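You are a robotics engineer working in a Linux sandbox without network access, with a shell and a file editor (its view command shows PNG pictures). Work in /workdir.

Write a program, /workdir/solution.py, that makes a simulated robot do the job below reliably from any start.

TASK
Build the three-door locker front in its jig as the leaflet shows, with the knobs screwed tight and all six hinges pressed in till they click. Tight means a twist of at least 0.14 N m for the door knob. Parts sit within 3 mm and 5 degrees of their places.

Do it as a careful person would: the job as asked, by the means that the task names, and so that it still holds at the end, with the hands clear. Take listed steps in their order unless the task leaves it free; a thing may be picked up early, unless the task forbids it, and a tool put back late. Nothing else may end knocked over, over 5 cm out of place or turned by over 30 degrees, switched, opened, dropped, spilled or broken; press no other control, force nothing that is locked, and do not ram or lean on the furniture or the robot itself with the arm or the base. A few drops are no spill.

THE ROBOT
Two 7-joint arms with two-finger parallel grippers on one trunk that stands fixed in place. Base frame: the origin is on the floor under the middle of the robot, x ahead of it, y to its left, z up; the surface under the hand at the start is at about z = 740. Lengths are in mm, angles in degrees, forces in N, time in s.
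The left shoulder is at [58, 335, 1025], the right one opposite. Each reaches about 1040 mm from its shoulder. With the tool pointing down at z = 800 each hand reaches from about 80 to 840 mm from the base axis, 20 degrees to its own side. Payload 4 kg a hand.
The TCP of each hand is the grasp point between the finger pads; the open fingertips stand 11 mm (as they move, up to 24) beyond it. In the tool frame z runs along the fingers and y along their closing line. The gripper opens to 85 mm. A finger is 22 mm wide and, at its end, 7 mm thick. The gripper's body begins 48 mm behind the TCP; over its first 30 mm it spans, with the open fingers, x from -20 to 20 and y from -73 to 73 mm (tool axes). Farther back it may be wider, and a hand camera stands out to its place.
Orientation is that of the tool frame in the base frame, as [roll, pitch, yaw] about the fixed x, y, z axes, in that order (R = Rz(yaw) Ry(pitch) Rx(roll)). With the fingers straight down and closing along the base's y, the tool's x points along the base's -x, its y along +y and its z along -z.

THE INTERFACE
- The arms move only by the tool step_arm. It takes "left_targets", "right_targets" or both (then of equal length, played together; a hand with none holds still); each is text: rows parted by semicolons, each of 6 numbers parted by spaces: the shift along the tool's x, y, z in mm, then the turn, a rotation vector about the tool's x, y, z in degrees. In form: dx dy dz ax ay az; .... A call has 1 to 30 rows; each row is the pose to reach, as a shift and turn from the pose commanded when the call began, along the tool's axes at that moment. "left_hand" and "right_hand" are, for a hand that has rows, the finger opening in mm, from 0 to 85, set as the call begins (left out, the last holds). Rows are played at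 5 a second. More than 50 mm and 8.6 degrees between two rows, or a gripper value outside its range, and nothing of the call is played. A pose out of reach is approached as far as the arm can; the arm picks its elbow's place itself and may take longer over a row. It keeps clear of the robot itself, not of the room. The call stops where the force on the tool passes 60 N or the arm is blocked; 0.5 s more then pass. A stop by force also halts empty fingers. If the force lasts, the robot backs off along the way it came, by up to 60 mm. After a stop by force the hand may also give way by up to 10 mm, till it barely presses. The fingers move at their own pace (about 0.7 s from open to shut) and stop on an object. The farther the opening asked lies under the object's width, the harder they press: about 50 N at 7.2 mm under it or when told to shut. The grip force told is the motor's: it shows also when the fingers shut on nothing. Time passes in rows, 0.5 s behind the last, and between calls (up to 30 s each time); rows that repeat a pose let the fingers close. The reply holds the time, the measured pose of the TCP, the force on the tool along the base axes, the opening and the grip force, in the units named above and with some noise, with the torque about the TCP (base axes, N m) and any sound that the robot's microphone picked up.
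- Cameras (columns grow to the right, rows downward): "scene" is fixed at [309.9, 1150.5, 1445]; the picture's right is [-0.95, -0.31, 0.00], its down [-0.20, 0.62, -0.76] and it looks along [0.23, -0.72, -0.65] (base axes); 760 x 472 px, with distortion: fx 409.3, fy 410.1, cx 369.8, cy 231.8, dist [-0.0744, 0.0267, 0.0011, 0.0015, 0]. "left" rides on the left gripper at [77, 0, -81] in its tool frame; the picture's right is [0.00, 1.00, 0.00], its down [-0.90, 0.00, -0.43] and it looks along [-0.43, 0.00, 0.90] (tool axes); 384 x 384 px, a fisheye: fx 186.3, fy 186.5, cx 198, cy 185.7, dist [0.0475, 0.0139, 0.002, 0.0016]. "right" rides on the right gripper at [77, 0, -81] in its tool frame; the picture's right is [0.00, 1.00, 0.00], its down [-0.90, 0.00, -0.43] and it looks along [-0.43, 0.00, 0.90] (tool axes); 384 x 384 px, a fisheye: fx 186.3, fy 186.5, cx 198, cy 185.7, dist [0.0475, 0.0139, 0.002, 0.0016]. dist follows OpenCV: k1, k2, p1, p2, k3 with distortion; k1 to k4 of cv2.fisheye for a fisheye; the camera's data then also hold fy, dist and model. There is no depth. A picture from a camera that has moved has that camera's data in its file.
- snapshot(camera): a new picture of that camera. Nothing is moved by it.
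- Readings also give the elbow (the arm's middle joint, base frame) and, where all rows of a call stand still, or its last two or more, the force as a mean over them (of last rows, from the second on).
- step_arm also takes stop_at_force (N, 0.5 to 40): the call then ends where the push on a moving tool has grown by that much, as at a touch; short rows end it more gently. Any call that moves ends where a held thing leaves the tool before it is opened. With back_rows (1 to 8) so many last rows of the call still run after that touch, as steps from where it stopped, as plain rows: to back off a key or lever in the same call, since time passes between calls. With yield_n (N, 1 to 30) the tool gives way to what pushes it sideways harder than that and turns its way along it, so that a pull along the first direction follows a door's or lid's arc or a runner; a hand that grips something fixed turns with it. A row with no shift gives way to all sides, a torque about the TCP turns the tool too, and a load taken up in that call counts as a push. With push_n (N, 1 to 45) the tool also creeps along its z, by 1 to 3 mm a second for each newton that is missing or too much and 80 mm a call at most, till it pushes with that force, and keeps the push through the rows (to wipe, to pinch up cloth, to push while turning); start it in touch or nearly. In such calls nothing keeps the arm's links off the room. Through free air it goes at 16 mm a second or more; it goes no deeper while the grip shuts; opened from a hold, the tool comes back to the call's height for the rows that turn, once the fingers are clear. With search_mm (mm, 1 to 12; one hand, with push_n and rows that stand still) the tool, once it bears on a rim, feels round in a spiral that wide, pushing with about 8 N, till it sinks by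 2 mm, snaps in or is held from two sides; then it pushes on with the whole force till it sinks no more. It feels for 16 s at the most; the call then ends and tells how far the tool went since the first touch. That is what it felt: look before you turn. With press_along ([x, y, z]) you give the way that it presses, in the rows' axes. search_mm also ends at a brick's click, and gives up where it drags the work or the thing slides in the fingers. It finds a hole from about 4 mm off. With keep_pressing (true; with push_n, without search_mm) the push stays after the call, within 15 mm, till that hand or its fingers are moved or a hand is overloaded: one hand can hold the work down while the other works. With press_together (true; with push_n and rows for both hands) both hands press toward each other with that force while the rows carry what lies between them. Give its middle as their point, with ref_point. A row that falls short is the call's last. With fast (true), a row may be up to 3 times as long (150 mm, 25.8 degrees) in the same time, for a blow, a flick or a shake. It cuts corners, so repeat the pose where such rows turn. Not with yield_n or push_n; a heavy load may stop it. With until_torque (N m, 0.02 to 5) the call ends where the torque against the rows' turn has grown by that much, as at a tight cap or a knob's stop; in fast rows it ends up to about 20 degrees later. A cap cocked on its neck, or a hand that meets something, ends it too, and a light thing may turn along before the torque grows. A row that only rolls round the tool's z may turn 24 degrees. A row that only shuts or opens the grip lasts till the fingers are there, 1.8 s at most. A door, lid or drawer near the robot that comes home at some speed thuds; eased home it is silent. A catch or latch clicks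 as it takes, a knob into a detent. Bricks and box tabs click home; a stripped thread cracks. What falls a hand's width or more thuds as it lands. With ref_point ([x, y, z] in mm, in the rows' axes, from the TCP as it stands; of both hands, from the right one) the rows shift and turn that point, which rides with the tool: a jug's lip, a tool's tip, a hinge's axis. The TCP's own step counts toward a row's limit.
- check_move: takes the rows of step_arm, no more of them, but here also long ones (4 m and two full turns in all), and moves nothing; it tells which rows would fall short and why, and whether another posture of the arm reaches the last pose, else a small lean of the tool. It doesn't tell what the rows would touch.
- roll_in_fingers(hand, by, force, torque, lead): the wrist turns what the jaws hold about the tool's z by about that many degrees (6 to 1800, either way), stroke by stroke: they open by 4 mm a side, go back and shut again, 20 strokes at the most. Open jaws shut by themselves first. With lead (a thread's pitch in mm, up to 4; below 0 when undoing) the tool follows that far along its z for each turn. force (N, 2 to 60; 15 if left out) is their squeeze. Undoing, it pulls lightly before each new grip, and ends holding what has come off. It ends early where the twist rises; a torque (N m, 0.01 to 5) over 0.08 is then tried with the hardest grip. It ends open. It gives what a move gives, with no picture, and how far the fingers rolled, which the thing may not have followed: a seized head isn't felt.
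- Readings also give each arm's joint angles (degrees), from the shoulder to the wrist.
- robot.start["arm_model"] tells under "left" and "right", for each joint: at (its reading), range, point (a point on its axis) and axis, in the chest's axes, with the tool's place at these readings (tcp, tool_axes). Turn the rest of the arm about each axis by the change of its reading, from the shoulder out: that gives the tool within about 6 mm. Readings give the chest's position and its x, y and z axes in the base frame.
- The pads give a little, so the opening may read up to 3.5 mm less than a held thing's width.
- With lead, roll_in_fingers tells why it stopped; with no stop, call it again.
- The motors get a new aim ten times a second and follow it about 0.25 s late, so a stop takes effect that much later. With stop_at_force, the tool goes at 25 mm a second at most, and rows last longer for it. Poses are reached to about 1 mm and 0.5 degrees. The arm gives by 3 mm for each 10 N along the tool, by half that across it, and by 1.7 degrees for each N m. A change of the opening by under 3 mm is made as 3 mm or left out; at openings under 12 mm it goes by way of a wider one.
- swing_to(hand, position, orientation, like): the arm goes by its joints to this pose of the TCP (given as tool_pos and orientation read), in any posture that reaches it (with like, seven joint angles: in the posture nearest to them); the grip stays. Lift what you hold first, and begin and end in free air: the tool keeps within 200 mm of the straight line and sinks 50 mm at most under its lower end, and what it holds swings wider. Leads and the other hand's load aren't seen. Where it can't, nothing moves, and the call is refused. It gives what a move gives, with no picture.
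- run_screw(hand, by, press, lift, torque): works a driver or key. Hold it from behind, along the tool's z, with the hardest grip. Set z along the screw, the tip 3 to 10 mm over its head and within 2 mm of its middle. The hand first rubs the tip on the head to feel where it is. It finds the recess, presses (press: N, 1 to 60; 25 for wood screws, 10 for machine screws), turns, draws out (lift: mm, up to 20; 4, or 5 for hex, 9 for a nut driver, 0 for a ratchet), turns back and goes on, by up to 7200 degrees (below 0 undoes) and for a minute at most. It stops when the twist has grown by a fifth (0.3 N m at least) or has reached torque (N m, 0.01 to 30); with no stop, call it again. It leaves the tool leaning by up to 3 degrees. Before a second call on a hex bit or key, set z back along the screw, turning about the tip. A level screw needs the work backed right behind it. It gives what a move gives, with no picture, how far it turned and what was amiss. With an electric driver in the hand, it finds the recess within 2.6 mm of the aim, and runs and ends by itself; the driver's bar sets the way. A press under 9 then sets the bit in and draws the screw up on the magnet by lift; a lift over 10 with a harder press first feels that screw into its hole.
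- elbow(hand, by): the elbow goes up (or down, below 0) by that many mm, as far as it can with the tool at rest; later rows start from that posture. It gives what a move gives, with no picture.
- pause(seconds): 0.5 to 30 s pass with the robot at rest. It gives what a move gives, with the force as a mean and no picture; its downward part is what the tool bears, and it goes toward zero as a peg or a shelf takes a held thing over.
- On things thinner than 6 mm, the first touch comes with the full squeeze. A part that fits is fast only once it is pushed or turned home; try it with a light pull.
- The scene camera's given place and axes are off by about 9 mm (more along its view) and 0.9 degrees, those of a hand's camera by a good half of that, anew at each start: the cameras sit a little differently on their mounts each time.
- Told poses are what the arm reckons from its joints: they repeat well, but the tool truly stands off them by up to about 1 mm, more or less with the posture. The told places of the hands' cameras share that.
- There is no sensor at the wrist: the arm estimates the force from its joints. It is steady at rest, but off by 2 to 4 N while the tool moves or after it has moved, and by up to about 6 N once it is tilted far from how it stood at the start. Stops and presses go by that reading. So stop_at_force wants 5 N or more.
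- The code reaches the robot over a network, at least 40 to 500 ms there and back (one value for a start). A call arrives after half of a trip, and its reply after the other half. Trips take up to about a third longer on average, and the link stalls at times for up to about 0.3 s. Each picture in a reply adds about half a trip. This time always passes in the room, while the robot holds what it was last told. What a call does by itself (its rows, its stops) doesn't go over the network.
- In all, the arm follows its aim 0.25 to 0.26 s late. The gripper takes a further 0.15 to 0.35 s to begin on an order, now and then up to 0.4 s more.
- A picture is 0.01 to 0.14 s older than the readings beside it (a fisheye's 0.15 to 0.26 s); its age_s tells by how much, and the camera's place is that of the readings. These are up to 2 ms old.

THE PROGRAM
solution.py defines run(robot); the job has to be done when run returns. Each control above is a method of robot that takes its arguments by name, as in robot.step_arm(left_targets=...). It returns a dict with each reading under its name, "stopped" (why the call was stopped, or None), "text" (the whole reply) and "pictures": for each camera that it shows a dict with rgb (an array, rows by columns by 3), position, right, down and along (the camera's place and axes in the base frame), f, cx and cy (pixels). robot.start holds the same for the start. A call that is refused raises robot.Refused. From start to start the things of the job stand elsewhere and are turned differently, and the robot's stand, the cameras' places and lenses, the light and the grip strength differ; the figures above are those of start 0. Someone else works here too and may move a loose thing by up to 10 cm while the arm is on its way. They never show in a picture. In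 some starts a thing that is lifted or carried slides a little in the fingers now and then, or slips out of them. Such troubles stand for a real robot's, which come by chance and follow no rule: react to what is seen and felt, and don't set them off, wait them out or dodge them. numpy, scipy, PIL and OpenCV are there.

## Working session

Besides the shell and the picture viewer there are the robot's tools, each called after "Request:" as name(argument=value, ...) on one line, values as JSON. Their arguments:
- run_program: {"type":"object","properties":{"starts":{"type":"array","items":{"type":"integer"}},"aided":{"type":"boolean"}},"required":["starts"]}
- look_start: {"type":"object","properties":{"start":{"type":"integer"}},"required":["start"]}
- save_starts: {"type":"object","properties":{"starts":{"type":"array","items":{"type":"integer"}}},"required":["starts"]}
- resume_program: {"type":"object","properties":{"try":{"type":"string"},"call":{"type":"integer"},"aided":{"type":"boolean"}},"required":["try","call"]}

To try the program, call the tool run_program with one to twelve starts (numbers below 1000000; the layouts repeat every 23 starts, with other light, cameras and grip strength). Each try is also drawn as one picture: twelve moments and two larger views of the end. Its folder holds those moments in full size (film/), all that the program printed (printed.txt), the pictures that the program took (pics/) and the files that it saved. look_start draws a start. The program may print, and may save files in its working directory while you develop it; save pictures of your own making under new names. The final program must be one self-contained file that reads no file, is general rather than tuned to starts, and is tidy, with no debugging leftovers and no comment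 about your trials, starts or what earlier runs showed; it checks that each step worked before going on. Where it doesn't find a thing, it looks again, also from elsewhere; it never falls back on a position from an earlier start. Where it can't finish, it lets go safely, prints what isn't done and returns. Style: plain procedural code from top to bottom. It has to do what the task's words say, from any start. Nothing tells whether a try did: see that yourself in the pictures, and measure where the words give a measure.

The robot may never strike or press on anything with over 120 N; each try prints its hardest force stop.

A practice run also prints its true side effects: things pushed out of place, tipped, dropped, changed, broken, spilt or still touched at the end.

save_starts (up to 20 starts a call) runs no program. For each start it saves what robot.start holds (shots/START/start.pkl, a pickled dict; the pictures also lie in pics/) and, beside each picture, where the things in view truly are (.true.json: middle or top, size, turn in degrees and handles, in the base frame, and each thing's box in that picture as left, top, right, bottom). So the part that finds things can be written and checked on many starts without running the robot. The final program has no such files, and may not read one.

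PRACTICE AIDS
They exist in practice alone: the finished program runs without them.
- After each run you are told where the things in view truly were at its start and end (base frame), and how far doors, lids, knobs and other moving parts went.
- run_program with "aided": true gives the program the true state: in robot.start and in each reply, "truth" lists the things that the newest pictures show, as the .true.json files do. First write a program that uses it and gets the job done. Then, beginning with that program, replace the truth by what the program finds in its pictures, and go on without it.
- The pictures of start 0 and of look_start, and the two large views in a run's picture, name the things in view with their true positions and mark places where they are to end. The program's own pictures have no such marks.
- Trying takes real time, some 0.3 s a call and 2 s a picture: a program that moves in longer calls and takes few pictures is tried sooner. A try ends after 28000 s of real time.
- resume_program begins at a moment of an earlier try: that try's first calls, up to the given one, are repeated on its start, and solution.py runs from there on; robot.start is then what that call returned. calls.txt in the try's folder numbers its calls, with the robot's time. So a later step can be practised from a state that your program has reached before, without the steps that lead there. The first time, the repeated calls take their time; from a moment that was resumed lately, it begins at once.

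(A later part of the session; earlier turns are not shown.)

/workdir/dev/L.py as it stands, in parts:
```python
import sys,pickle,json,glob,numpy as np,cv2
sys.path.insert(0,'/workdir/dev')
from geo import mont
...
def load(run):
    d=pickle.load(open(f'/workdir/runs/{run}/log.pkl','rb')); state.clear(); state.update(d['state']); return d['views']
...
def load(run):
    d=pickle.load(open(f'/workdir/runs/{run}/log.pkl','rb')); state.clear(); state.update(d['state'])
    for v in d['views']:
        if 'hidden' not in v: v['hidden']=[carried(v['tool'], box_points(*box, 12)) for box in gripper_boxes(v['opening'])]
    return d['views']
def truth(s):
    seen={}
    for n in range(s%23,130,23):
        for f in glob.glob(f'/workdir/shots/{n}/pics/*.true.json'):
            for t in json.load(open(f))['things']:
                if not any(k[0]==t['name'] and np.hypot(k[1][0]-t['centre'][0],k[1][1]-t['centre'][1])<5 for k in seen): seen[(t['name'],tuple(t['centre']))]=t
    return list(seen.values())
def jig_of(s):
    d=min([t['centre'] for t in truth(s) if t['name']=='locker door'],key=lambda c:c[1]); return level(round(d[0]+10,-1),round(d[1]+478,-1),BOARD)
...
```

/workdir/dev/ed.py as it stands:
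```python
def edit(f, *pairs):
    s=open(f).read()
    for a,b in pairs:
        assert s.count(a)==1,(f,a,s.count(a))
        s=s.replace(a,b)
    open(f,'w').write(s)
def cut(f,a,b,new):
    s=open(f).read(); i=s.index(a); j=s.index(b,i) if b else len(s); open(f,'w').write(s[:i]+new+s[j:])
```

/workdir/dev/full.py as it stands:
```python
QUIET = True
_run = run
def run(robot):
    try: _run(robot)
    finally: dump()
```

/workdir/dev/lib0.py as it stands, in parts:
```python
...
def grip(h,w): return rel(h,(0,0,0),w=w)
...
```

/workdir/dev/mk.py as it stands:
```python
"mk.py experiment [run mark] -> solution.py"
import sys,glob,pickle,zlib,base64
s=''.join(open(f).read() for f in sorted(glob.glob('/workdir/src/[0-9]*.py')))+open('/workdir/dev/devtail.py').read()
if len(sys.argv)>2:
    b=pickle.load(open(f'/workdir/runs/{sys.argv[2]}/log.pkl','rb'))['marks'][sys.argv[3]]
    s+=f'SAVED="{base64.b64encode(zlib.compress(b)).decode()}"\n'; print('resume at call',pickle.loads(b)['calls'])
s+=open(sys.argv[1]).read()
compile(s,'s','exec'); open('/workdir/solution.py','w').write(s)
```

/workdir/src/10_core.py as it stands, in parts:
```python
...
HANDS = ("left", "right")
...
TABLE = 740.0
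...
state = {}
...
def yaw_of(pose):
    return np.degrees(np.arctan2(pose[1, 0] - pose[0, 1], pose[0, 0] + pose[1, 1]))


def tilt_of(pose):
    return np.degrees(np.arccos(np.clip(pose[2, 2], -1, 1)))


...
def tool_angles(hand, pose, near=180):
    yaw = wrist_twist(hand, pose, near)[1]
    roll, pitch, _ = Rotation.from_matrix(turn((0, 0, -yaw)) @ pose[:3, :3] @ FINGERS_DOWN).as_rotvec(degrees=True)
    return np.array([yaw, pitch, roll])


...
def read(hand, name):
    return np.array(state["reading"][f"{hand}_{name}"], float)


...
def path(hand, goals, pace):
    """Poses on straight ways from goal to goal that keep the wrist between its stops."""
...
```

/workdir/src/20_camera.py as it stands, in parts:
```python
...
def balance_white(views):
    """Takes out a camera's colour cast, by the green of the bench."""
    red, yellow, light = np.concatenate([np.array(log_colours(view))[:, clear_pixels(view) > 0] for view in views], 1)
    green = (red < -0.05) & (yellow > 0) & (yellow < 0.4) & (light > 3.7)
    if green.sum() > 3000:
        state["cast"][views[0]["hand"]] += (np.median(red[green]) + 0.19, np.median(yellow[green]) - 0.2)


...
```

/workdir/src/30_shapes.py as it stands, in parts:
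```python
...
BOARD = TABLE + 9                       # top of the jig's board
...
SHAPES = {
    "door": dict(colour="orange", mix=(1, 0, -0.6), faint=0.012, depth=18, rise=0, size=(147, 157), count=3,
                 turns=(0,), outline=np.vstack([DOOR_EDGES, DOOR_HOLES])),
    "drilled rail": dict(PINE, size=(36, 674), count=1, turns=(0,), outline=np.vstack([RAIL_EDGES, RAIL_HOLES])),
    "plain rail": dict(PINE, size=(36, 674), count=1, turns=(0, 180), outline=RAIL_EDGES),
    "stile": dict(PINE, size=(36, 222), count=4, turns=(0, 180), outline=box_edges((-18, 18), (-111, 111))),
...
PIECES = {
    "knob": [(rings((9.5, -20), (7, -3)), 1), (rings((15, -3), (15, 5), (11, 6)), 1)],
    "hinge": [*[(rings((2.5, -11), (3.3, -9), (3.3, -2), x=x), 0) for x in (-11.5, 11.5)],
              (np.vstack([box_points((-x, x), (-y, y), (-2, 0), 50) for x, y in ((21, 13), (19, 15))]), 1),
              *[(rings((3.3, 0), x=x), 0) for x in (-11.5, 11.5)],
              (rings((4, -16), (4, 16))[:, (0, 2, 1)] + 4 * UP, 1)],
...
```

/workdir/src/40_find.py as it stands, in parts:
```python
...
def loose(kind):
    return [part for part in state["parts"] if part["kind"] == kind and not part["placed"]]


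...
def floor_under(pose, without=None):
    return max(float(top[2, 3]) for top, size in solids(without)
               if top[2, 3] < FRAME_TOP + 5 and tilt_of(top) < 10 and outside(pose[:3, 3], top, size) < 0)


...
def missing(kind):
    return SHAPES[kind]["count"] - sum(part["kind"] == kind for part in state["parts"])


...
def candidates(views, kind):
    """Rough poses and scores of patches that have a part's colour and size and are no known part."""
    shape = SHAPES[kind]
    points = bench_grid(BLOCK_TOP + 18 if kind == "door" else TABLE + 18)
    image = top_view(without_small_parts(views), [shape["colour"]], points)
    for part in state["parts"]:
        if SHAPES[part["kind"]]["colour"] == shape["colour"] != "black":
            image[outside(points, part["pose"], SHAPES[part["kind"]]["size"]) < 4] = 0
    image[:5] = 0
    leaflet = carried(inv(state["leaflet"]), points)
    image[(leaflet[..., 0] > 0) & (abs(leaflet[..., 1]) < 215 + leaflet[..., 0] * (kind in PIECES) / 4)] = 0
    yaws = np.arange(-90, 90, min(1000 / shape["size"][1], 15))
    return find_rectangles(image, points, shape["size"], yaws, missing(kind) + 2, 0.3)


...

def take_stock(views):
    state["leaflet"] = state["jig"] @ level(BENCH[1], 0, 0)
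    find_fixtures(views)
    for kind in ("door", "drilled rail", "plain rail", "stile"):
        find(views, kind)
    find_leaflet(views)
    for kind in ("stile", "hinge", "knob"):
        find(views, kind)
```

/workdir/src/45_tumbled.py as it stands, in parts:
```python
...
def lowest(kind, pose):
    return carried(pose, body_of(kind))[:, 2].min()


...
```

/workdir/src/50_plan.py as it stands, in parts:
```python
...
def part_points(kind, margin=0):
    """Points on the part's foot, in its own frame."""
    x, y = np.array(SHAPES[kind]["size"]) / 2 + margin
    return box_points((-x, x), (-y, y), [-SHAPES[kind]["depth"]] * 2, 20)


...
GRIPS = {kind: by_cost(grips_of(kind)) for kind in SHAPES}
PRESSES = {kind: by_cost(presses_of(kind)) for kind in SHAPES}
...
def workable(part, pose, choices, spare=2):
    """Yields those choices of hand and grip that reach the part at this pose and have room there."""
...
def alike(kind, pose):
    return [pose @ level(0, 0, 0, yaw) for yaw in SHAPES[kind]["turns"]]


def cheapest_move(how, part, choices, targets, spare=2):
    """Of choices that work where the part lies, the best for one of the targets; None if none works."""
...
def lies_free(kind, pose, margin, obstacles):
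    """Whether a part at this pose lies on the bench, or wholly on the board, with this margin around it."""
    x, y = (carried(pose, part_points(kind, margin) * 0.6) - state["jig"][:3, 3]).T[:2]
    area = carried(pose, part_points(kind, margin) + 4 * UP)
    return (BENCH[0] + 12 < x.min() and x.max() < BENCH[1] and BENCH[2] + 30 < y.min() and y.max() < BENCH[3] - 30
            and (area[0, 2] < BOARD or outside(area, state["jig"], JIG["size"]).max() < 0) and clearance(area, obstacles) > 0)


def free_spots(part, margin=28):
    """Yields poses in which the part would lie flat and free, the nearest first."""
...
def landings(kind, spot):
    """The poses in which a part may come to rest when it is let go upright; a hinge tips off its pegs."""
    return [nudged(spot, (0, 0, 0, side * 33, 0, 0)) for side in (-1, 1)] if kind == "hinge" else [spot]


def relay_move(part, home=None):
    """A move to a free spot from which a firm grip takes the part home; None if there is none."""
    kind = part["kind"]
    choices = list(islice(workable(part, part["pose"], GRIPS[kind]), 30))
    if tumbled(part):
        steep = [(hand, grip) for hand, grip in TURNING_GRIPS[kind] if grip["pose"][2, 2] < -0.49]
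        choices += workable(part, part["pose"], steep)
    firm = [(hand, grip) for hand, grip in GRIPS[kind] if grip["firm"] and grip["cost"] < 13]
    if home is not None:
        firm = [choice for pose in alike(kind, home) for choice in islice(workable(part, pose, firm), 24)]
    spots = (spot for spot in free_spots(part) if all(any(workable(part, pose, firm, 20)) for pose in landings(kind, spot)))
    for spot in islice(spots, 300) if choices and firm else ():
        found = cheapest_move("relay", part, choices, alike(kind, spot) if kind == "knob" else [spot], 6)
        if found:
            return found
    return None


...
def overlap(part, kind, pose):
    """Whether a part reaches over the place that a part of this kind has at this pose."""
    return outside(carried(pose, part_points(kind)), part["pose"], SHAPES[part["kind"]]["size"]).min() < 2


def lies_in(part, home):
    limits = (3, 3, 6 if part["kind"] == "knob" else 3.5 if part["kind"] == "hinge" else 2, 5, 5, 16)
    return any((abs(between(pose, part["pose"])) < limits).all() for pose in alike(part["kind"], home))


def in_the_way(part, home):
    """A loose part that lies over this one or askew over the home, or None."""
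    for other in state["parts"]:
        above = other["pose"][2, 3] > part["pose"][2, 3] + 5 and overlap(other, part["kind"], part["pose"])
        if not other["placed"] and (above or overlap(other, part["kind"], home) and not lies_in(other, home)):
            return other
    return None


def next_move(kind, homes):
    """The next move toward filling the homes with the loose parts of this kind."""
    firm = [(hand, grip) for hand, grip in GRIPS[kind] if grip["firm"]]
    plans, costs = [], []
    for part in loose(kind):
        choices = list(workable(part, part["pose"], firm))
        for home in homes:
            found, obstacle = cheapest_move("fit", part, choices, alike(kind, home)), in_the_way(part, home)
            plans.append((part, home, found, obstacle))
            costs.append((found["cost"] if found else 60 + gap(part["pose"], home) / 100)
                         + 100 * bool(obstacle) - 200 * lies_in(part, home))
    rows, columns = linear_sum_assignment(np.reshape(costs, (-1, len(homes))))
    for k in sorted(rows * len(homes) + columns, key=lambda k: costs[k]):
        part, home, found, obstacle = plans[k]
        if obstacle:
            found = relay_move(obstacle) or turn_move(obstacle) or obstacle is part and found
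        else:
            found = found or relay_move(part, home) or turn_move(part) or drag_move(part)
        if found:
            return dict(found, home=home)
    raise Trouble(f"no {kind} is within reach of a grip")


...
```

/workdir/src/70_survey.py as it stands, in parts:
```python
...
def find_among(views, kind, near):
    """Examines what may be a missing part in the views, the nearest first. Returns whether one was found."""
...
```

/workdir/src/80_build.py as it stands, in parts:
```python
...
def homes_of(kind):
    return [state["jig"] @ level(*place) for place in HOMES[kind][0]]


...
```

```bash
cd /workdir; python3 - <<'EOF'
import sys; sys.path.insert(0,'/workdir/dev')
from ed import *
cut('src/50_plan.py','def in_the_way','def next_move','''def in_the_way(part, home):
    """A loose part that lies over this one or over the home, or None. The part itself may hide its home."""
    kind = part["kind"]
    for other in state["parts"]:
        if other is part:
            foot = lowest(kind, part["pose"]) if kind in PIECES else part["pose"][2, 3] - 18
            hinders = foot > BOARD + 2 and overlap(part, kind, home) and not lies_in(part, home)
        else:
            above = other["pose"][2, 3] > part["pose"][2, 3] + 5
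            hinders = not other["placed"] and (above and overlap(other, kind, part["pose"]) or overlap(other, kind, home))
        if hinders:
            return other
    return None


''')
edit('src/50_plan.py',('''    if home is not None:
        firm = [choice for pose in alike(kind, home) for choice in islice(workable(part, pose, firm), 24)]
    spots = (spot for spot in free_spots(part) if all(any(workable(part, pose, firm, 20)) for pose in landings(kind, spot)))
''','''    spots = free_spots(part)
    if home is None:
        spots = (spot for spot in spots if floor_under(spot, part) == TABLE)
    else:
        firm = [choice for pose in alike(kind, home) for choice in islice(workable(part, pose, firm), 24)]
    spots = (spot for spot in spots if all(any(workable(part, pose, firm, 20)) for pose in landings(kind, spot)))
'''),('''    """A move to a free spot from which a firm grip takes the part home; None if there is none."""''','''    """A move to a free spot from which a firm grip takes the part home, or else off the jig; None if there is none."""'''))
EOF
cat > dev/t8.py <<'EOF'
exec(open('/workdir/dev/L.py').read())
def note(*a):
    if a[0]=='found' and (a[-1]<0.8): print('  ',a[1],a[2].round(),round(a[3]),round(a[4]),round(a[5],2))
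for run in sys.argv[1:]:
    s=int(run.split('start')[1]); print(run)
    V=load(run); sv=[v for v in V if 'survey' in v['stack'] or 'calibrate' in v['stack']][:24]; state.update(jig=jig_of(s),parts=[],fixtures=[]); state['cast']={h:np.zeros(2) for h in HANDS}
    for h in HANDS: balance_white([v for v in sv if v['hand']==h][:2])
    take_stock(sv); print('  missing',{k:missing(k) for k in SHAPES if missing(k)})
    for t in truth(s):
        if t['name'] in ('stile','plain rail','drilled rail','door knob','knock-in hinge') and min(np.hypot(*(p['pose'][:2,3]-t['centre'][:2])) for p in state['parts'])>5: print('  not found',t['name'],t['centre'],t['yaw'])
EOF
timeout 500 python3 -u dev/t8.py 010_start{6,8,9,11} 017_start{6,9,11}
```

```text
010_start6Traceback (most recent call last):
  File "/workdir/dev/t8.py", line 7, in <module>
    for h in HANDS: balance_white([v for v in sv if v['hand']==h][:2])
                    ~~~~~~~~~~~~~^^^^^^^^^^^^^^^^^^^^^^^^^^^^^^^^^^^^^
  File "all.py", line 304, in balance_white
ValueError: need at least one array to concatenate
```

```bash
cd /workdir; python3 - <<'EOF'
exec(open('/workdir/dev/L.py').read())
for r in ('010_start6','017_start6'):
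    V=load(r); print([ (v['n'],v['hand'][0],v.get('stack',[''])[-1][:6]) for v in V[:26]])
EOF
sed -i "s/sv=\[v for v in V if .*\]\[:24\]; /sv=V[:20] if run.startswith('010') else [v for v in V[:22] if {'survey','calibrate'} \& set(v['stack'])]; /" dev/t8.py; timeout 500 python3 -u dev/t8.py 010_start{6,8,9,11} 017_start{6,9,11}
```

```text
[(0, 'r', 'run'), (1, 'r', 'run'), (2, 'r', 'calib'), (3, 'r', 'calib'), (4, 'r', 'calib'), (5, 'r', 'calib'), (6, 'r', 'calib'), (7, 'r', 'calib'), (8, 'r', 'calib'), (9, 'l', 'run'), (10, 'l', 'run'), (11, 'l', 'run'), (12, 'l', 'run'), (13, 'l', 'calib'), (14, 'l', 'calib'), (15, 'l', 'calib'), (16, 'l', 'calib'), (17, 'l', 'calib')]
[(0, 'r', 'survey'), (1, 'r', 'survey'), (2, 'r', 'calibr'), (3, 'r', 'calibr'), (4, 'r', 'calibr'), (5, 'r', 'calibr'), (6, 'r', 'calibr'), (7, 'r', 'calibr'), (8, 'r', 'calibr'), (9, 'l', 'survey'), (10, 'l', 'survey'), (11, 'l', 'survey'), (12, 'l', 'survey'), (13, 'l', 'calibr'), (14, 'l', 'calibr'), (15, 'l', 'calibr'), (16, 'l', 'calibr'), (17, 'l', 'calibr'), (18, 'l', 'calibr'), (19, 'l', 'look'), (20, 'l', 'look'), (21, 'l', 'inspec'), (22, 'l', 'check_'), (23, 'l', 'check_'), (24, 'l', 'look'), (25, 'l', 'look')]
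010_start6
  missing {}
010_start8
   hinge [ 326. -106.  756.] -1 0 0.8
   hinge [ 325. -168.  756.] 0 0 0.79
   hinge [658. -86. 751.] 5 0 0.52
   hinge [ 654. -158.  751.] 0 0 0.49
   hinge [ 667. -273.  751.] 0 0 0.44
  missing {'hinge': 1}
  not found knock-in hinge [325.0, -230.0, 755.0] -90.0
010_start9
   drilled rail [331. 235. 758.] -1 0 0.7
   drilled rail [241. 257. 758.] -179 0 0.51
   drilled rail [810. 342. 758.] -6 0 0.26
   plain rail [241. 257. 758.] 1 0 0.73
   hinge [ 274. -155.  756.] 0 0 0.8
   knob [ 629. -152.  760.] -90 0 0.79
   knob [ 670. -245.  760.] -90 0 0.77
  missing {'drilled rail': 1}
  not found drilled rail [332.0, 234.0, 749.0] -91.0
010_start11
  missing {}
017_start6
   plain rail [335. 395. 758.] 0 0 0.79
  missing {}
017_start9
   drilled rail [333. 234. 758.] -2 0 0.8
   plain rail [243. 257. 758.] 1 0 0.68
   plain rail [810. 337. 758.] -6 0 0.31
   plain rail [641. 188. 758.] 13 0 0.3
   hinge [ 275. -217.  756.] 0 0 0.79
   hinge [ 275. -155.  756.] 1 0 0.77
  missing {'plain rail': 1}
  not found plain rail [242.0, 257.0, 749.0] -89.0
017_start11
   stile [922. 233. 758.] -14 0 0.6
   stile [862. 320. 758.] 1 0 0.46
   stile [1041.  200.  758.] 6 0 0.3
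   hinge [ 450. -156.  756.] 1 0 0.79
  missing {}
```

```bash
cd /workdir; python3 - <<'EOF'
import sys; sys.path.insert(0,'/workdir/dev')
from ed import *
edit('src/40_find.py',('''    image[:5] = 0
''','''    image[:5] *= kind not in PIECES                     # the dark stand shows past the bench's edge
'''))
edit('src/70_survey.py',('''    take_stock(views)
''','''    take_stock(views)
    for kind in SHAPES:
        while missing(kind) and find_among(views, kind, state["jig"]):
            pass
'''))
EOF
cat > dev/t9.py <<'EOF'
exec(open('/workdir/dev/L.py').read())
for s in (6,11):
    state.clear(); state.update(pickle.load(open(f'/workdir/dev/stock{s}.pkl','rb')))
    print(s,state['jig'][:2,3],'leaflet',state['leaflet'][:3,3],yaw_of(state['leaflet']))
    for p in state['parts']:
        if p['kind'] in('stile','door'): print('  ',p['kind'],p['pose'][:3,3],round(yaw_of(p['pose'])),round(tilt_of(p['pose'])), len(list(workable(p,p['pose'],GRIPS[p['kind']]))), len(list(workable(p,p['pose'],PRESSES[p['kind']]))))
    for f,z in state['fixtures']: print('  fix',f[:3,3],round(yaw_of(f)),z)
EOF
python3 dev/t9.py; grep "step stile" runs/017_start6/notes.txt runs/017_start11/notes.txt
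```

```text
6 [600. 360.] leaflet [828.89 313.7  740.  ] 1.3534044410936912
   door [ 589.79 -118.24  780.  ] 2 0 18 119
   door [618.92 838.65 780.  ] -3 0 4 20
   door [429.05 838.34 780.  ] 2 0 10 62
   stile [763.85 217.7  758.  ] 14 0 286 53
   stile [765.06 513.04 758.  ] -7 0 264 34
   stile [924.25  -4.73 758.  ] -69 0 52 8
   stile [750.71 864.34 758.  ] -32 0 23 7
  fix [ 417. -118.  754.] 0 (126, 164)
  fix [902.13 315.43 870.9 ] 1 (320, 440)
11 [600. 260.] leaflet [842.12 236.11 740.  ] -3.5541062589008123
   door [ 590.39 -217.42  780.  ] 2 0 14 85
   door [743.45 697.07 766.22] -23 7 6 26
   door [430.83 737.63 780.  ] 2 0 10 67
   stile [772.07 120.64 758.  ] -5 0 190 38
   stile [ 887.68 -153.12  758.  ] -35 0 69 12
   stile [766.37 374.33 758.  ] 11 0 321 50
   stile [825.26 661.8  758.  ] -9 0 0 4
  fix [ 417. -218.  754.] 0 (126, 164)
  fix [618. 739. 762.] -90 (84, 84)
  fix [915.25 231.57 870.9 ] -4 (320, 440)
runs/017_start6/notes.txt:[88 t159 v30] step stile fit left 0.00 [763.41 217.69] [599.36 262.5 ]
runs/017_start6/notes.txt:[107 t190 v35] step stile fit left 4.00 [763.46 512.97] [599.17 458.5 ]
runs/017_start6/notes.txt:[127 t221 v40] step stile fit right 20.00 [925.92  -3.76] [599.54  66.5 ]
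runs/017_start6/notes.txt:[147 t258 v45] step stile relay left 8 [618.34 838.18] [371.26 650.5 ]
runs/017_start6/notes.txt:[160 t289 v47] step stile fit left 16.00 [750.19 864.2 ] [598.98 654.5 ]
runs/017_start11/notes.txt:[89 t155 v31] step stile fit left 0.00 [766.17 374.72] [599.49 554.03]
runs/017_start11/notes.txt:[108 t185 v36] step stile fit right 20.00 [ 888.83 -153.4 ] [600.   162.03]
runs/017_start11/notes.txt:[131 t228 v41] step stile relay right 27.50 [772.49 120.42] [611.88 355.03]
runs/017_start11/notes.txt:[143 t251 v43] step stile fit left 0.00 [612.03 354.83] [599.75 358.03]
```

```bash
cd /workdir; cat > dev/t9.py <<'EOF'
exec(open('/workdir/dev/L.py').read())
for s in (6,11):
    state.clear(); state.update(pickle.load(open(f'/workdir/dev/stock{s}.pkl','rb')))
    for kind in ("plain rail","drilled rail","stile"):
        homes=homes_of(kind)
        while homes:
            try: m=next_move(kind,homes)
            except Trouble:
                p=loose(kind)[0]; o=in_the_way(p,homes[0]); print('FAIL',p['pose'][:3,3],homes[0][:3,3],o and (o['kind'],o['pose'][:3,3]))
                if o:
                    print(len(list(workable(o,o['pose'],GRIPS[o['kind']]))))
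                    sp=list(free_spots(o)); print([(q[:3,3].round().tolist(),round(yaw_of(q))) for q in sp][:30],len(sp))
                break
            print(s,m['how'],m['part']['kind'],m['part']['pose'][:3,3],m['target'][:3,3])
            m['part']['pose']=m['target']
            if m['how']=='fit': m['part']['placed']=True; homes=[h for h in homes if h is not m['home']]
EOF
python3 dev/t9.py
```

```text
6 fit plain rail [336.17 394.79 758.  ] [507. 360. 767.]
6 fit drilled rail [402.11 368.26 758.  ] [693. 360. 767.]
6 fit stile [763.85 217.7  758.  ] [600. 262. 767.]
6 fit stile [765.06 513.04 758.  ] [600. 458. 767.]
6 fit stile [924.25  -4.73 758.  ] [600.  66. 767.]
FAIL [750.71 864.34 758.  ] [600. 654. 767.] ('door', array([618.92, 838.65, 780.  ]))
4
[([612.0, 923.0, 758.0], 0), ([612.0, 923.0, 758.0], -90), ([612.0, 923.0, 758.0], 90), ([612.0, 923.0, 758.0], 180), ([612.0, 962.0, 758.0], -90), ([612.0, 962.0, 758.0], 90), ([642.0, 962.0, 758.0], -90), ([642.0, 962.0, 758.0], 90), ([822.0, 689.0, 758.0], 0), ([822.0, 689.0, 758.0], -90), ([822.0, 689.0, 758.0], 90), ([822.0, 689.0, 758.0], 180), ([852.0, 728.0, 758.0], 0), ([852.0, 728.0, 758.0], -90), ([852.0, 728.0, 758.0], 90), ([852.0, 728.0, 758.0], 180), ([882.0, 806.0, 758.0], 0), ([882.0, 806.0, 758.0], -90), ([882.0, 806.0, 758.0], 90), ([882.0, 806.0, 758.0], 180), ([882.0, 767.0, 758.0], 0), ([882.0, 767.0, 758.0], -90), ([882.0, 767.0, 758.0], 90), ([882.0, 767.0, 758.0], 180), ([852.0, 689.0, 758.0], 0), ([852.0, 689.0, 758.0], -90), ([852.0, 689.0, 758.0], 90), ([852.0, 689.0, 758.0], 180), ([822.0, 650.0, 758.0], 0), ([822.0, 650.0, 758.0], -90)] 318
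11 fit plain rail [348.53 298.61 758.  ] [507. 260. 767.]
11 fit drilled rail [432.43 234.52 758.  ] [693. 260. 767.]
11 fit stile [766.37 374.33 758.  ] [600. 358. 767.]
11 fit stile [ 887.68 -153.12  758.  ] [600. 162. 767.]
11 relay stile [772.07 120.64 758.  ] [402. 121. 758.]
11 fit stile [402. 121. 758.] [600. -34. 767.]
FAIL [825.26 661.8  758.  ] [600. 554. 767.] ('door', array([743.45, 697.07, 766.22]))
6
[([762.0, 862.0, 758.0], -90), ([762.0, 862.0, 758.0], 90), ([792.0, 862.0, 758.0], -90), ([792.0, 862.0, 758.0], 90), ([822.0, 862.0, 758.0], -90), ([822.0, 862.0, 758.0], 90), ([852.0, 862.0, 758.0], -90), ([852.0, 862.0, 758.0], 90), ([942.0, 628.0, 758.0], 0), ([942.0, 628.0, 758.0], -90), ([942.0, 628.0, 758.0], 90), ([942.0, 628.0, 758.0], 180), ([882.0, 862.0, 758.0], -90), ([882.0, 862.0, 758.0], 90), ([942.0, 589.0, 758.0], 0), ([942.0, 589.0, 758.0], -90), ([942.0, 589.0, 758.0], 90), ([942.0, 589.0, 758.0], 180), ([972.0, 706.0, 758.0], 0), ([972.0, 706.0, 758.0], -90), ([972.0, 706.0, 758.0], 90), ([972.0, 706.0, 758.0], 180), ([972.0, 667.0, 758.0], 0), ([972.0, 667.0, 758.0], -90), ([972.0, 667.0, 758.0], 90), ([972.0, 667.0, 758.0], 180), ([972.0, 745.0, 758.0], 0), ([972.0, 745.0, 758.0], -90), ([972.0, 745.0, 758.0], 90), ([972.0, 745.0, 758.0], 180)] 208
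```

```bash
cd /workdir; cat >> dev/t9.py <<'EOF'
    part=o; kind='door'
    choices = list(islice(workable(part, part["pose"], GRIPS[kind]), 30)); print([(h,g['cost'],tool_angles(h,part['pose']@g['pose']).round()) for h,g in choices])
    firm = [(hand, grip) for hand, grip in GRIPS[kind] if grip["firm"] and grip["cost"] < 13]
    ok=[q for q in sp if floor_under(q,part)==TABLE]; print(len(ok)); ok=[q for q in ok if any(workable(part,q,firm,20))]; print(len(ok),[(q[:2,3].round().tolist(),round(yaw_of(q))) for q in ok][:40])
    print([(q[:2,3].round().tolist(),round(yaw_of(q))) for q in ok if cheapest_move('relay',part,choices,[q],6)][:5])
EOF
python3 dev/t9.py | grep -v "^\[(\[6\|^\[(\[7\|fit" | cut -c1-900; sed -n '/^def relay_move/,/^def turnings/p' src/50_plan.py
```

```text
FAIL [750.71 864.34 758.  ] [600. 654. 767.] ('door', array([618.92, 838.65, 780.  ]))
4
[('left', 8, array([87., -8., -0.])), ('left', 8, array([267.,   8.,  -0.])), ('left', 16, array([267.,  16.,  -0.])), ('left', 24, array([267.,  24.,  -0.]))]
318
5 [([762.0, -208.0], 0), ([762.0, -208.0], -90), ([762.0, -208.0], 90), ([792.0, -208.0], 0), ([792.0, -208.0], 90)]
[]
11 relay stile [772.07 120.64 758.  ] [402. 121. 758.]
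FAIL [825.26 661.8  758.  ] [600. 554. 767.] ('door', array([743.45, 697.07, 766.22]))
6
[('left', 0, array([67., -1., -7.])), ('left', 0, array([247.,   1.,   7.])), ('left', 8, array([67., -9., -7.])), ('left', 8, array([247.,   9.,   7.])), ('left', 16, array([248.,  17.,   7.])), ('left', 24, array([248.,  25.,   7.]))]
208
0 []
[]
def relay_move(part, home=None):
    """A move to a free spot from which a firm grip takes the part home, or else off the jig; None if there is none."""
    kind = part["kind"]
    choices = list(islice(workable(part, part["pose"], GRIPS[kind]), 30))
    if tumbled(part):
        steep = [(hand, grip) for hand, grip in TURNING_GRIPS[kind] if grip["pose"][2, 2] < -0.49]
        choices += workable(part, part["pose"], steep)
    firm = [(hand, grip) for hand, grip in GRIPS[kind] if grip["firm"] and grip["cost"] < 13]
    spots = free_spots(part)
    if home is None:
        spots = (spot for spot in spots if floor_under(spot, part) == TABLE)
    else:
        firm = [choice for pose in alike(kind, home) for choice in islice(workable(part, pose, firm), 24)]
    spots = (spot for spot in spots if all(any(workable(part, pose, firm, 20)) for pose in landings(kind, spot)))
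    for spot in islice(spots, 300) if choices and firm else ():
        found = cheapest_move("relay", part, choices, alike(kind, spot) if kind == "knob" else [spot], 6)
        if found:
            return found
    return None


def turnings(part, pose, spare=2):
```

```bash
cd /workdir; python3 - <<'EOF'
import sys; sys.path.insert(0,'/workdir/dev')
from ed import *
edit('src/50_plan.py',('''part_points(kind, margin) * 0.6) - state''','''part_points(kind, margin) * (0.7 if kind in PIECES else 0.5)) - state'''))
EOF
rm dev/stock9.pkl; (timeout 550 python3 -u dev/chkplan.py 010_start{0,1,2,3,4,5} > /tmp/a.txt 2>&1 & timeout 550 python3 -u dev/chkplan.py 010_start{6,7,8,9,10,11} > /tmp/b.txt 2>&1; wait); cat /tmp/a.txt /tmp/b.txt
```

```text
0 plain: L0 | drill: L20 | stile: L0 L8 R16 L16 | door: R0 L0 L0 | knob: R0 R15>k L0 R15>k L0 | hinge: R0 L0 L0 L0 L0 L0 2
1 plain: R4 | drill: L0 | stile: L0 R4 L8 L20 | door: R0 L0 L0 | knob: R0 R0>k L0 R0>k L0 | hinge: L0 L0 R0 L0 L0 L0 2
2 plain: L0 | drill: L0 | stile: L0 L20 L84>s R0 L43~96 L20>s L0 | door: R0 L0 L0 | knob: R0 R0>k L0 R15>k L0 | hinge: L0 L0 L0 L0 L0 L0 5
3 plain: R0 | drill: L0 | stile: L0 L12 L20 R20 | door: R0 L0 L0 | knob: R0 R0>k L0 R0>k L0 | hinge: R0 L0 L0 L0 L0 L0 3
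4 plain: L0 | drill: L0 | stile: L0 R16 L16 R20 | door: L0 R0 L0 | knob: R0 R0 R0>k L0 | hinge: R0 R0 L0 L0 L6 R12 2
5 plain: R0 | drill: L0 | stile: R0 L0 L0 L8 | door: R0 L0 L0 | knob: R0 R0 R0>k L0 | hinge: R0 R0 L0 L0 L0 L0 3
6 plain: L0 | drill: L0 | stile: L0 L4 R20 L8>d L16 | door: L0 L0 L0 | knob: R0 L15>k L0 R15>k L0 | hinge: L0 L0 L0 L0 L0 L0 2
7 plain: L0 | drill: L0 | stile: L20 L25 L18~56 L57>s L0 R35>s R4 | door: R0 L0 L0 | knob: R0 R0>k L0 R0>k L0 | hinge: R0 L0 L0 L0 L0 L0 4
8 plain: R4 | drill: L20 | stile: L0 L15 L16 L26~120 L8 | door: R0 L0 L0 | knob: R0 R0>k L0 R0>k L0 | hinge: L0 L0 R0 L0 L0 FAIL1 3
9 plain: R0 | drill: FAIL1 | stile: L0 L0 L4 R4 | door: R0 L0 L0 | knob: R0 R0 R0>k L0 | hinge: R0 L0 L0 L0 L0 L0 3
10 plain: L0 | drill: L20 | stile: L16 L20 L20>s L0 R26~120 L24>s L0 | door: R0 L0 L0 | knob: L0 R0 L15>k L0 | hinge: L0 L0 L0 L0 L0 L0 6
11 plain: L0 | drill: L0 | stile: L0 R20 L37>s R0 L0>d L57>s L8 | door: L0 L0 R0 | knob: R0 R0>k L0 R15>k L0 | hinge: R0 L0 L0 L0 L0 L0 6
```

```bash
cd /workdir; python3 dev/mk.py dev/full.py
```

```text
(no output)
```

Request:
run_program(starts=[11,13,17])

```text
start 11: the program ran to its end; ended at 1399 s after 500 calls; force stops 0; side effects: none; picture: runs/022_start11/film.png
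truly, at the start (base frame, mm): plain rail middle [349.0, 297.0, 749.0], turned 93.0 degrees; drilled rail middle [433.0, 232.0, 749.0], turned -92.0 degrees; stile middle [825.0, 661.0, 749.0], turned 171.0 degrees; stile middle [766.0, 374.0, 749.0], turned 11.0 degrees; stile middle [771.0, 120.0, 749.0], turned -5.0 degrees; stile middle [888.0, -154.0, 749.0], turned -35.0 degrees; locker door middle [430.0, 738.0, 777.0], turned -88.0 degrees; locker door middle [744.0, 696.0, 765.0], turned -113.0 degrees; locker door middle [590.0, -218.0, 777.0], turned -88.0 degrees; door knob middle [776.0, -185.0, 753.0], turned -105.0 degrees; door knob middle [722.0, -136.0, 753.0], turned -61.0 degrees; door knob middle [732.0, -270.0, 753.0], turned -79.0 degrees; knock-in hinge middle [375.0, -156.0, 755.0], turned -90.0 degrees; knock-in hinge middle [375.0, -218.0, 755.0], turned -90.0 degrees; knock-in hinge middle [375.0, -280.0, 755.0], turned -90.0 degrees; knock-in hinge middle [449.0, -156.0, 755.0], turned -90.0 degrees
truly, at the end (base frame, mm): plain rail middle [506.0, 260.0, 758.0], turned 90.0 degrees; drilled rail middle [693.0, 260.0, 758.0], turned -90.0 degrees; stile middle [599.0, 554.0, 758.0], turned 90.0 degrees; stile middle [599.0, 358.0, 758.0], turned 90.0 degrees; stile middle [601.0, -34.0, 758.0], turned -90.0 degrees; stile middle [600.0, 162.0, 758.0], turned -90.0 degrees; locker door middle [600.0, 456.0, 763.0], turned -90.0 degrees; locker door middle [600.0, 260.0, 763.0], turned -90.0 degrees; locker door middle [600.0, 65.0, 763.0], turned -90.0 degrees; door knob middle [554.0, 456.0, 780.0], turned -111.0 degrees; door knob middle [554.0, 66.0, 780.0], turned -61.0 degrees; door knob middle [554.0, 260.0, 780.0], turned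 -77.0 degrees; knock-in hinge middle [375.0, -156.0, 755.0], turned -90.0 degrees; knock-in hinge middle [375.0, -218.0, 755.0], turned -90.0 degrees; knock-in hinge middle [375.0, -280.0, 755.0], turned -90.0 degrees; knock-in hinge middle [449.0, -156.0, 755.0], turned -90.0 degrees
Setback: the door for a knob is not to be seen.
Setback: the right hand did not get where it was sent (out of reach).
Setback: the right hand did not get where it was sent (out of reach).
Setback: the right hand did not get where it was sent (out of reach).
Setback: the right hand did not get where it was sent (out of reach).
Setback: the right hand did not get where it was sent (out of reach).
Setback: the right hand did not get where it was sent (out of reach).
Setback: the right hand did not get where it was sent (out of reach).
Setback: the right hand did not get where it was sent (out of reach).
Setback: the right hand did not get where it was sent (out of reach).
Setback: the right hand did not get where it was sent (out of reach).
Setback: the right hand did not get where it was sent (out of reach).
Setback: the right hand did not get where it was sent (out of reach).
Setback: the right hand did not get where it was sent (out of reach).
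Setback: the right hand did not get where it was sent (out of reach).
Stopped: 6 of the 6 hinges could not be fitted. Not done: hinges.
The hands are not parked: the right hand did not get where it was sent (out of reach).

start 13: the program ran to its end; ended at 2002 s after 832 calls; force stops 0; side effects: none; picture: runs/022_start13/film.png
truly, at the start (base frame, mm): plain rail middle [364.0, 281.0, 749.0], turned -89.0 degrees; drilled rail middle [432.0, 277.0, 749.0], turned -89.0 degrees; stile middle [820.0, 697.0, 749.0], turned -156.0 degrees; stile middle [772.0, 441.0, 749.0], turned -10.0 degrees; stile middle [766.0, 175.0, 749.0], turned -3.0 degrees; stile middle [815.0, -262.0, 749.0], turned 172.0 degrees; locker door middle [430.0, 738.0, 777.0], turned -88.0 degrees; locker door middle [620.0, 738.0, 777.0], turned -93.0 degrees; locker door middle [590.0, -218.0, 777.0], turned -88.0 degrees; door knob middle [840.0, -62.0, 753.0], turned 179.0 degrees; door knob middle [728.0, -156.0, 753.0], turned -90.0 degrees; door knob middle [670.0, -335.0, 753.0], turned -85.0 degrees; knock-in hinge middle [375.0, -156.0, 755.0], turned -90.0 degrees; knock-in hinge middle [375.0, -218.0, 755.0], turned -90.0 degrees; knock-in hinge middle [375.0, -280.0, 755.0], turned -90.0 degrees; knock-in hinge middle [449.0, -156.0, 755.0], turned -90.0 degrees
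truly, at the end (base frame, mm): plain rail middle [506.0, 261.0, 758.0], turned -90.0 degrees; drilled rail middle [693.0, 261.0, 758.0], turned -90.0 degrees; stile middle [600.0, 554.0, 758.0], turned 90.0 degrees; stile middle [600.0, 358.0, 758.0], turned -90.0 degrees; stile middle [599.0, 163.0, 758.0], turned 90.0 degrees; stile middle [600.0, -34.0, 758.0], turned 90.0 degrees; locker door middle [600.0, 260.0, 763.0], turned -90.0 degrees; locker door middle [600.0, 457.0, 763.0], turned -90.0 degrees; locker door middle [600.0, 64.0, 763.0], turned -90.0 degrees; door knob middle [554.0, 457.0, 780.0], turned 150.0 degrees; door knob middle [554.0, 260.0, 780.0], turned -76.0 degrees; knock-in hinge middle [675.0, 309.0, 768.0], turned -90.0 degrees; knock-in hinge middle [675.0, 17.0, 768.0], turned -90.0 degrees; knock-in hinge middle [675.0, 505.0, 768.0], turned -91.0 degrees; knock-in hinge middle [675.0, 213.0, 768.0], turned -90.0 degrees; knock-in hinge middle [675.0, 113.0, 768.0], turned -90.0 degrees
Setback: the right hand did not get where it was sent (stopped in row 4 (right hand): the held thing left the tool; the commanded pose is now the measured one).
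Setback: a door does not sit in the fingers as it should.
Setback: the left hand did not get where it was sent (stopped in row 1 (left hand): the held thing left the tool; the commanded pose is now the measured one).
Setback: the right hand did not get where it was sent (out of reach).
Setback: the right hand did not get where it was sent (out of reach).
Setback: the right hand did not get where it was sent (out of reach).
Setback: the right hand did not get where it was sent (out of reach).
Setback: the right hand did not get where it was sent (out of reach).
Setback: the right hand did not get where it was sent (out of reach).
Setback: the right hand did not get where it was sent (out of reach).
The locker front is built.

start 17: the program ran to its end; ended at 1167 s after 516 calls; force stops 0; side effects: none; picture: runs/022_start17/film.png
truly, at the start (base frame, mm): plain rail middle [419.0, 185.0, 749.0], turned -90.0 degrees; drilled rail middle [491.0, 120.0, 749.0], turned -88.0 degrees; stile middle [890.0, 539.0, 749.0], turned -74.0 degrees; stile middle [855.0, 335.0, 749.0], turned -2.0 degrees; stile middle [973.0, -185.0, 749.0], turned -8.0 degrees; stile middle [845.0, -199.0, 749.0], turned 13.0 degrees; locker door middle [480.0, 638.0, 777.0], turned -88.0 degrees; locker door middle [670.0, 638.0, 777.0], turned -93.0 degrees; locker door middle [640.0, -318.0, 777.0], turned -88.0 degrees; door knob middle [750.0, -245.0, 753.0], turned 21.0 degrees; door knob middle [766.0, -324.0, 753.0], turned -94.0 degrees; door knob middle [734.0, -434.0, 753.0], turned -86.0 degrees; knock-in hinge middle [425.0, -256.0, 755.0], turned -90.0 degrees; knock-in hinge middle [425.0, -318.0, 755.0], turned -90.0 degrees; knock-in hinge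 middle [425.0, -380.0, 755.0], turned -90.0 degrees; knock-in hinge middle [499.0, -256.0, 755.0], turned -90.0 degrees
truly, at the end (base frame, mm): plain rail middle [557.0, 160.0, 758.0], turned -90.0 degrees; drilled rail middle [743.0, 161.0, 758.0], turned -90.0 degrees; stile middle [650.0, 454.0, 758.0], turned -90.0 degrees; stile middle [650.0, 258.0, 758.0], turned 90.0 degrees; stile middle [649.0, -134.0, 758.0], turned 90.0 degrees; stile middle [649.0, 62.0, 758.0], turned 90.0 degrees; locker door middle [651.0, 356.0, 764.0], turned -90.0 degrees; locker door middle [663.0, 161.0, 773.0], turned -89.0 degrees; locker door middle [651.0, -36.0, 764.0], turned -90.0 degrees; door knob middle [750.0, -245.0, 753.0], turned 21.0 degrees; door knob middle [766.0, -324.0, 753.0], turned -94.0 degrees; door knob middle [734.0, -434.0, 753.0], turned -86.0 degrees; knock-in hinge middle [425.0, -256.0, 755.0], turned -90.0 degrees; knock-in hinge middle [425.0, -318.0, 755.0], turned -90.0 degrees; knock-in hinge middle [425.0, -380.0, 755.0], turned -90.0 degrees; knock-in hinge middle [499.0, -256.0, 755.0], turned -90.0 degrees
Setback: a door does not go into its place.
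Setback: a door is not where it was.
Setback: a door is not where it was.
Setback: a door is not where it was.
Setback: a door is not where it was.
Setback: a door is not where it was.
Setback: a door is not where it was.
Setback: a door is not where it was.
Setback: a door is not where it was.
Setback: a door is not where it was.
Setback: a door is not where it was.
Setback: a door is not where it was.
Setback: a door is not where it was.
Setback: a door is not where it was.
Stopped: 1 of the 3 doors could not be fitted. Not done: doors, knobs, hinges.
```

```bash
cd /workdir; grep -n -B4 -A1 "SETBACK" runs/022_start11/notes.txt | cut -c1-330 | head -34; grep -n -B3 "SETBACK" runs/022_start13/notes.txt | cut -c1-300 | sed -n 1,40p
```

```text
142-[322 t944 v80] take knob [ 0.43  0.19 -0.5   0.23 -0.1  -0.1 ] 29.5
143-[325 t954 v80] laid [-0.54  0.17 -0.3  -0.05  0.08  0.03]
144-[327 t957 v80] step knob fit left 0 [402.17 -73.03] [554.26 456.37] 0.00
145-[330 t965 v81] stud [0.68 1.06 0.  ] 0.45
146:[330 t965 v81] SETBACK the door for a knob is not to be seen
147-[341 t981 v85] examined knob [402.   -73.57] [402.5  -73.07 760.  ] 0.00 0.85
--
156-[361 t1203 v88] verify knob [-0.8  -1.26  0.51  0.    0.   -0.  ] 0.99
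157-[361 t1203 v88] step hinge fit right 0 [ 449.81 -278.67] [674.8   16.52] 0.00
158-[363 t1211 v88] FAILED MOVE [566.4, -82.5, 1020.5] [179.9, 0.0, 0.1] F [-0.9, -0.6, -1.9] M [0.11, -0.18, 0.1] w 70.10 ['right hand out of reach, approached as far as the arm can: row 14 (row 14: joint 1 at its end (1 is at the shoulder); short by 33.0 mm and 0.0 degrees)']
159-[363 t1211 v88] [175.5 -57.1  94.3  60.9  58.9 102.1 -58.3] goal [613.43  16.45 815.5 ] [-179.93    0.      0.  ] 2
160:[363 t1211 v88] SETBACK the right hand did not get where it was sent (out of reach)
161-[371 t1220 v92] examined hinge [ 450.   -277.57] [ 449.   -279.57  756.  ] 0.00 0.87
162-[371 t1220 v92] step hinge fit right 0 [ 449.   -279.57] [674.8   16.52] 0.00
163-[372 t1225 v92] FAILED MOVE [552.5, -47.9, 830.8] [-179.8, -0.1, 2.3] F [-0.9, 0.8, -1.5] M [-0.07, 0.1, -0.04] w 70.10 ['right hand out of reach, approached as far as the arm can: row 7 (row 7: joint 1 at its end (1 is at the shoulder); short by 17.0 mm and 0.0 degrees)']
164-[372 t1225 v92] [175.3 -74.9  94.2  78.8  74.4  88.6 -71.1] goal [613.43  16.45 815.5 ] [-179.93    0.      0.  ] 3
165:[372 t1225 v92] SETBACK the right hand did not get where it was sent (out of reach)
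166-[375 t1230 v92] FAILED MOVE [552.0, -49.2, 881.3] [-179.7, -0.3, 2.3] F [0.0, -1.2, -2.8] M [0.13, 0.18, 0.14] w 70.10 ['right hand out of reach, approached as far as the arm can: row 1 (row 1: joint 1 at its end (1 is at the shoulder); short by 24.0 mm and 0.0 degrees)']
167-[375 t1230 v92] [175.4 -70.   93.2  76.2  69.9  91.4 -69. ] goal [ 406.18 -285.64  929.  ] [-171.93    0.      0.  ] 2
168:[375 t1230 v92] SETBACK the right hand did not get where it was sent (out of reach)
169-[376 t1231 v92] FAILED MOVE [551.7, -50.5, 907.7] [-179.2, 0.0, 2.4] F [-0.5, -1.4, -1.1] M [0.27, 0.1, 0.05] w 70.10 ['right hand out of reach, approached as far as the arm can: row 2 (row 2: joint 1 at its end (1 is at the shoulder); short by 21.0 mm and 0.0 degrees)']
170-[376 t1231 v92] [175.3 -68.   91.8  74.2  68.1  93.5 -67.7] goal [ 333.32 -286.02  929.  ] [-169.91    0.      0.  ] 2
171:[376 t1231 v92] SETBACK the right hand did not get where it was sent (out of reach)
172-[384 t1240 v96] examined hinge [ 375.   -217.57] [ 375.   -217.57  756.  ] 0.00 0.87
--
175-[408 t1272 v108] examined hinge [ 450.   -154.57] [ 449.   -155.57  756.  ] 0.00 0.87
176-[408 t1272 v108] step hinge fit right 0 [ 449.5  -217.57] [674.8   16.52] 0.00
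177-[409 t1277 v108] FAILED MOVE [489.5, -36.8, 831.3] [-179.9, 0.0, 13.4] F [-0.8, -1.6, -3.7] M [0.14, 0.05, 0.11] w 70.10 ['right hand out of reach, approached as far as the arm can: row 5 (row 5: joint 1 at its end (1 is at the shoulder); short by 30.0 mm and 3.0 degrees)']
178-[409 t1277 v108] [175.3 -75.2  90.8  90.   75.1  89.1 -71.7] goal [613.43  16.45 815.5 ] [-179.93    0.      0.  ] 3
179:[409 t1277 v108] SETBACK the right hand did not get where it was sent (out of reach)
180-[419 t1288 v112] examined hinge [ 450.   -217.57] [ 449.   -217.57  756.  ] 0.00 0.87
181-[419 t1288 v112] step hinge fit right 0 [ 449.   -217.57] [674.8   16.52] 0.00
182-[420 t1292 v112] FAILED MOVE [529.6, -43.2, 829.9] [-179.9, 0.0, 6.6] F [0.6, -0.4, -3.7] M [0.1, 0.32, 0.05] w 70.10 ['right hand out of reach, approached as far as the arm can: row 6 (row 6: joint 1 at its end (1 is at the shoulder); short by 28.0 mm and 2.0 degrees)']
183-[420 t1292 v112] [175.3 -76.8  90.5  82.9  76.8  91.  -71.7] goal [613.43  16.45 815.5 ] [-179.93    0.      0.  ] 3
91-[250 t400 v81] load stile [-0.05 -0.04 -0.04 -0.02 -0.39 -0.04] 0.97
92-[251 t402 v81] FAILED MOVE [788.1, -241.5, 826.7] [179.9, -16.0, 26.4] F [0.0, -0.1, 1.4] M [-0.06, -0.03, -0.06] w 0.00 ['stopped in row 4 (right hand): the held thing left the tool; the commanded pose is now the measured one']
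93-[251 t402 v81] [  6.9  59.1   6.7  52.7 -14.4  54.2  29.1] goal [594.16 -33.76 812.04] [-180.06   16.02   -0.4 ] 3
94:[251 t402 v81] SETBACK the right hand did not get where it was sent (stopped in row 4 (right hand): the held thing left the tool; the commanded pose is now the measured one)
--
127-[326 t516 v102] take door [-0.23 -0.49  0.6  -0.   -0.    0.32] 4.3
128-[329 t519 v103] load door [ 0.29 -0.09 -0.88 -0.08  0.02  0.08] 0.98
129-[332 t525 v104] load door [ 0.38 -0.64 -1.16  0.1   0.51 -0.21] 0.43
130:[332 t525 v104] SETBACK a door does not sit in the fingers as it should
--
157-[396 t829 v115] take knob [-0.22 -0.65 -0.4  -0.   -0.2  -0.1 ] 29.5
158-[398 t832 v115] FAILED MOVE [401.9, -73.8, 812.1] [179.9, 0.1, -29.9] F [-0.6, -1.3, -0.5] M [0.21, 0.13, -0.15] w 22.90 ['stopped in row 1 (left hand): the held thing left the tool; the commanded pose is now the measured one']
159-[398 t832 v115] [ 48.1  44.1  -2.5  86.9   2.1  49.2 -21.4] goal [554.93 261.26 827.4 ] [150.15  -0.2    0.  ] 2
160:[398 t832 v115] SETBACK the left hand did not get where it was sent (stopped in row 1 (left hand): the held thing left the tool; the commanded pose is now the measured one)
--
194-[497 t1390 v136] step hinge fit right 0 [ 450.03 -279.59] [674.8   16.38] 0.00
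195-[499 t1398 v136] FAILED MOVE [566.7, -83.9, 1022.7] [-179.8, 0.1, 0.1] F [-0.4, -1.5, 1.2] M [-0.04, -0.08, -0.3] w 70.00 ['right hand out of reach, approached as far as the arm can: row 14 (row 14: joint 1 at its end (1 is at the shoulder); short by 34.0 mm and 0.0 degrees)']
196-[499 t1398 v136] [175.2 -58.6  90.8  60.7  61.4 104.  -59.3] goal [613.43  16.33 815.5 ] [-179.95    0.      0.  ] 2
197:[499 t1398 v136] SETBACK the right hand did not get where it was sent (out of reach)
--
199-[507 t1407 v140] step hinge fit right 0 [ 449.1  -280.18] [674.8   16.38] 0.00
200-[508 t1411 v140] FAILED MOVE [550.8, -48.5, 829.9] [179.7, 0.1, 2.6] F [1.4, -0.1, 0.9] M [0.07, 0.21, -0.22] w 70.00 ['right hand out of reach, approached as far as the arm can: row 7 (row 7: joint 1 at its end (1 is at the shoulder); short by 18.0 mm and 0.0 degrees)']
201-[508 t1411 v140] [175.5 -76.2  92.4  78.9  76.   90.6 -71.5] goal [613.43  16.33 815.5 ] [-179.95    0.      0.  ] 3
202:[508 t1411 v140] SETBACK the right hand did not get where it was sent (out of reach)
203-[512 t1416 v140] FAILED MOVE [550.9, -51.9, 911.7] [-179.5, -0.1, 2.1] F [0.5, -0.3, 0.1] M [0.02, -0.01, -0.15] w 70.40 ['right hand out of reach, approached as far as the arm can: row 2 (row 2: joint 1 at its end (1 is at the shoulder); short by 18.0 mm and 0.0 degrees)']
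204-[512 t1416 v140] [175.3 -67.1  92.5  74.2  67.2  93.4 -67.7] goal [ 406.27 -286.18  929.  ] [-172.02    0.      0.  ] 2
205:[512 t1416 v140] SETBACK the right hand did not get where it was sent (out of reach)
--
233-[601 t1548 v168] step hinge fit right 0 [ 375.1  -279.68] [674.8   16.38] 0.00
234-[603 t1558 v168] FAILED MOVE [565.4, -83.9, 1020.4] [180.0, 0.1, 0.0] F [0.9, -2.1, 1.2] M [0.26, 0.07, -0.18] w 70.40 ['right hand out of reach, approached as far as the arm can: row 14 (row 14: joint 1 at its end (1 is at the shoulder); short by 33.0 mm and 0.0 degrees)']
235-[603 t1558 v168] [175.2 -57.5  93.3  61.3  59.5 102.6 -58.9] goal [613.43  16.33 815.5 ] [-179.95    0.      0.  ] 2
236:[603 t1558 v168] SETBACK the right hand did not get where it was sent (out of reach)
--
238-[611 t1567 v172] step hinge fit right 0 [ 375.1  -280.18] [674.8   16.38] 0.00
239-[612 t1572 v172] FAILED MOVE [532.5, -44.1, 830.0] [179.9, 0.1, 2.8] F [0.4, -1.8, 0.4] M [0.19, -0.09, -0.13] w 70.00 ['right hand out of reach, approached as far as the arm can: row 8 (row 8: joint 1 at its end (1 is at the shoulder); short by 23.0 mm and 1.0 degrees)']
240-[612 t1572 v172] [175.4 -76.4  91.3  82.2  76.2  90.7 -74.7] goal [613.43  16.33 815.5 ] [-179.95    0.      0.  ] 3
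241:[612 t1572 v172] SETBACK the right hand did not get where it was sent (out of reach)
242-[615 t1576 v172] FAILED MOVE [532.3, -45.4, 880.2] [180.0, -0.1, 2.8] F [0.2, -0.7, 0.1] M [0.04, 0.03, -0.15] w 70.00 ['right hand out of reach, approached as far as the arm can: row 1 (row 1: joint 1 at its end (1 is at the shoulder); short by 24.0 mm and 0.0 degrees)']
243-[615 t1576 v172] [175.4 -70.6  91.1  79.7  70.8  92.3 -72.4] goal [ 332.48 -287.55  929.  ] [-170.19    0.      0.  ] 2
244:[615 t1576 v172] SETBACK the right hand did not get where it was sent (out of reach)
```

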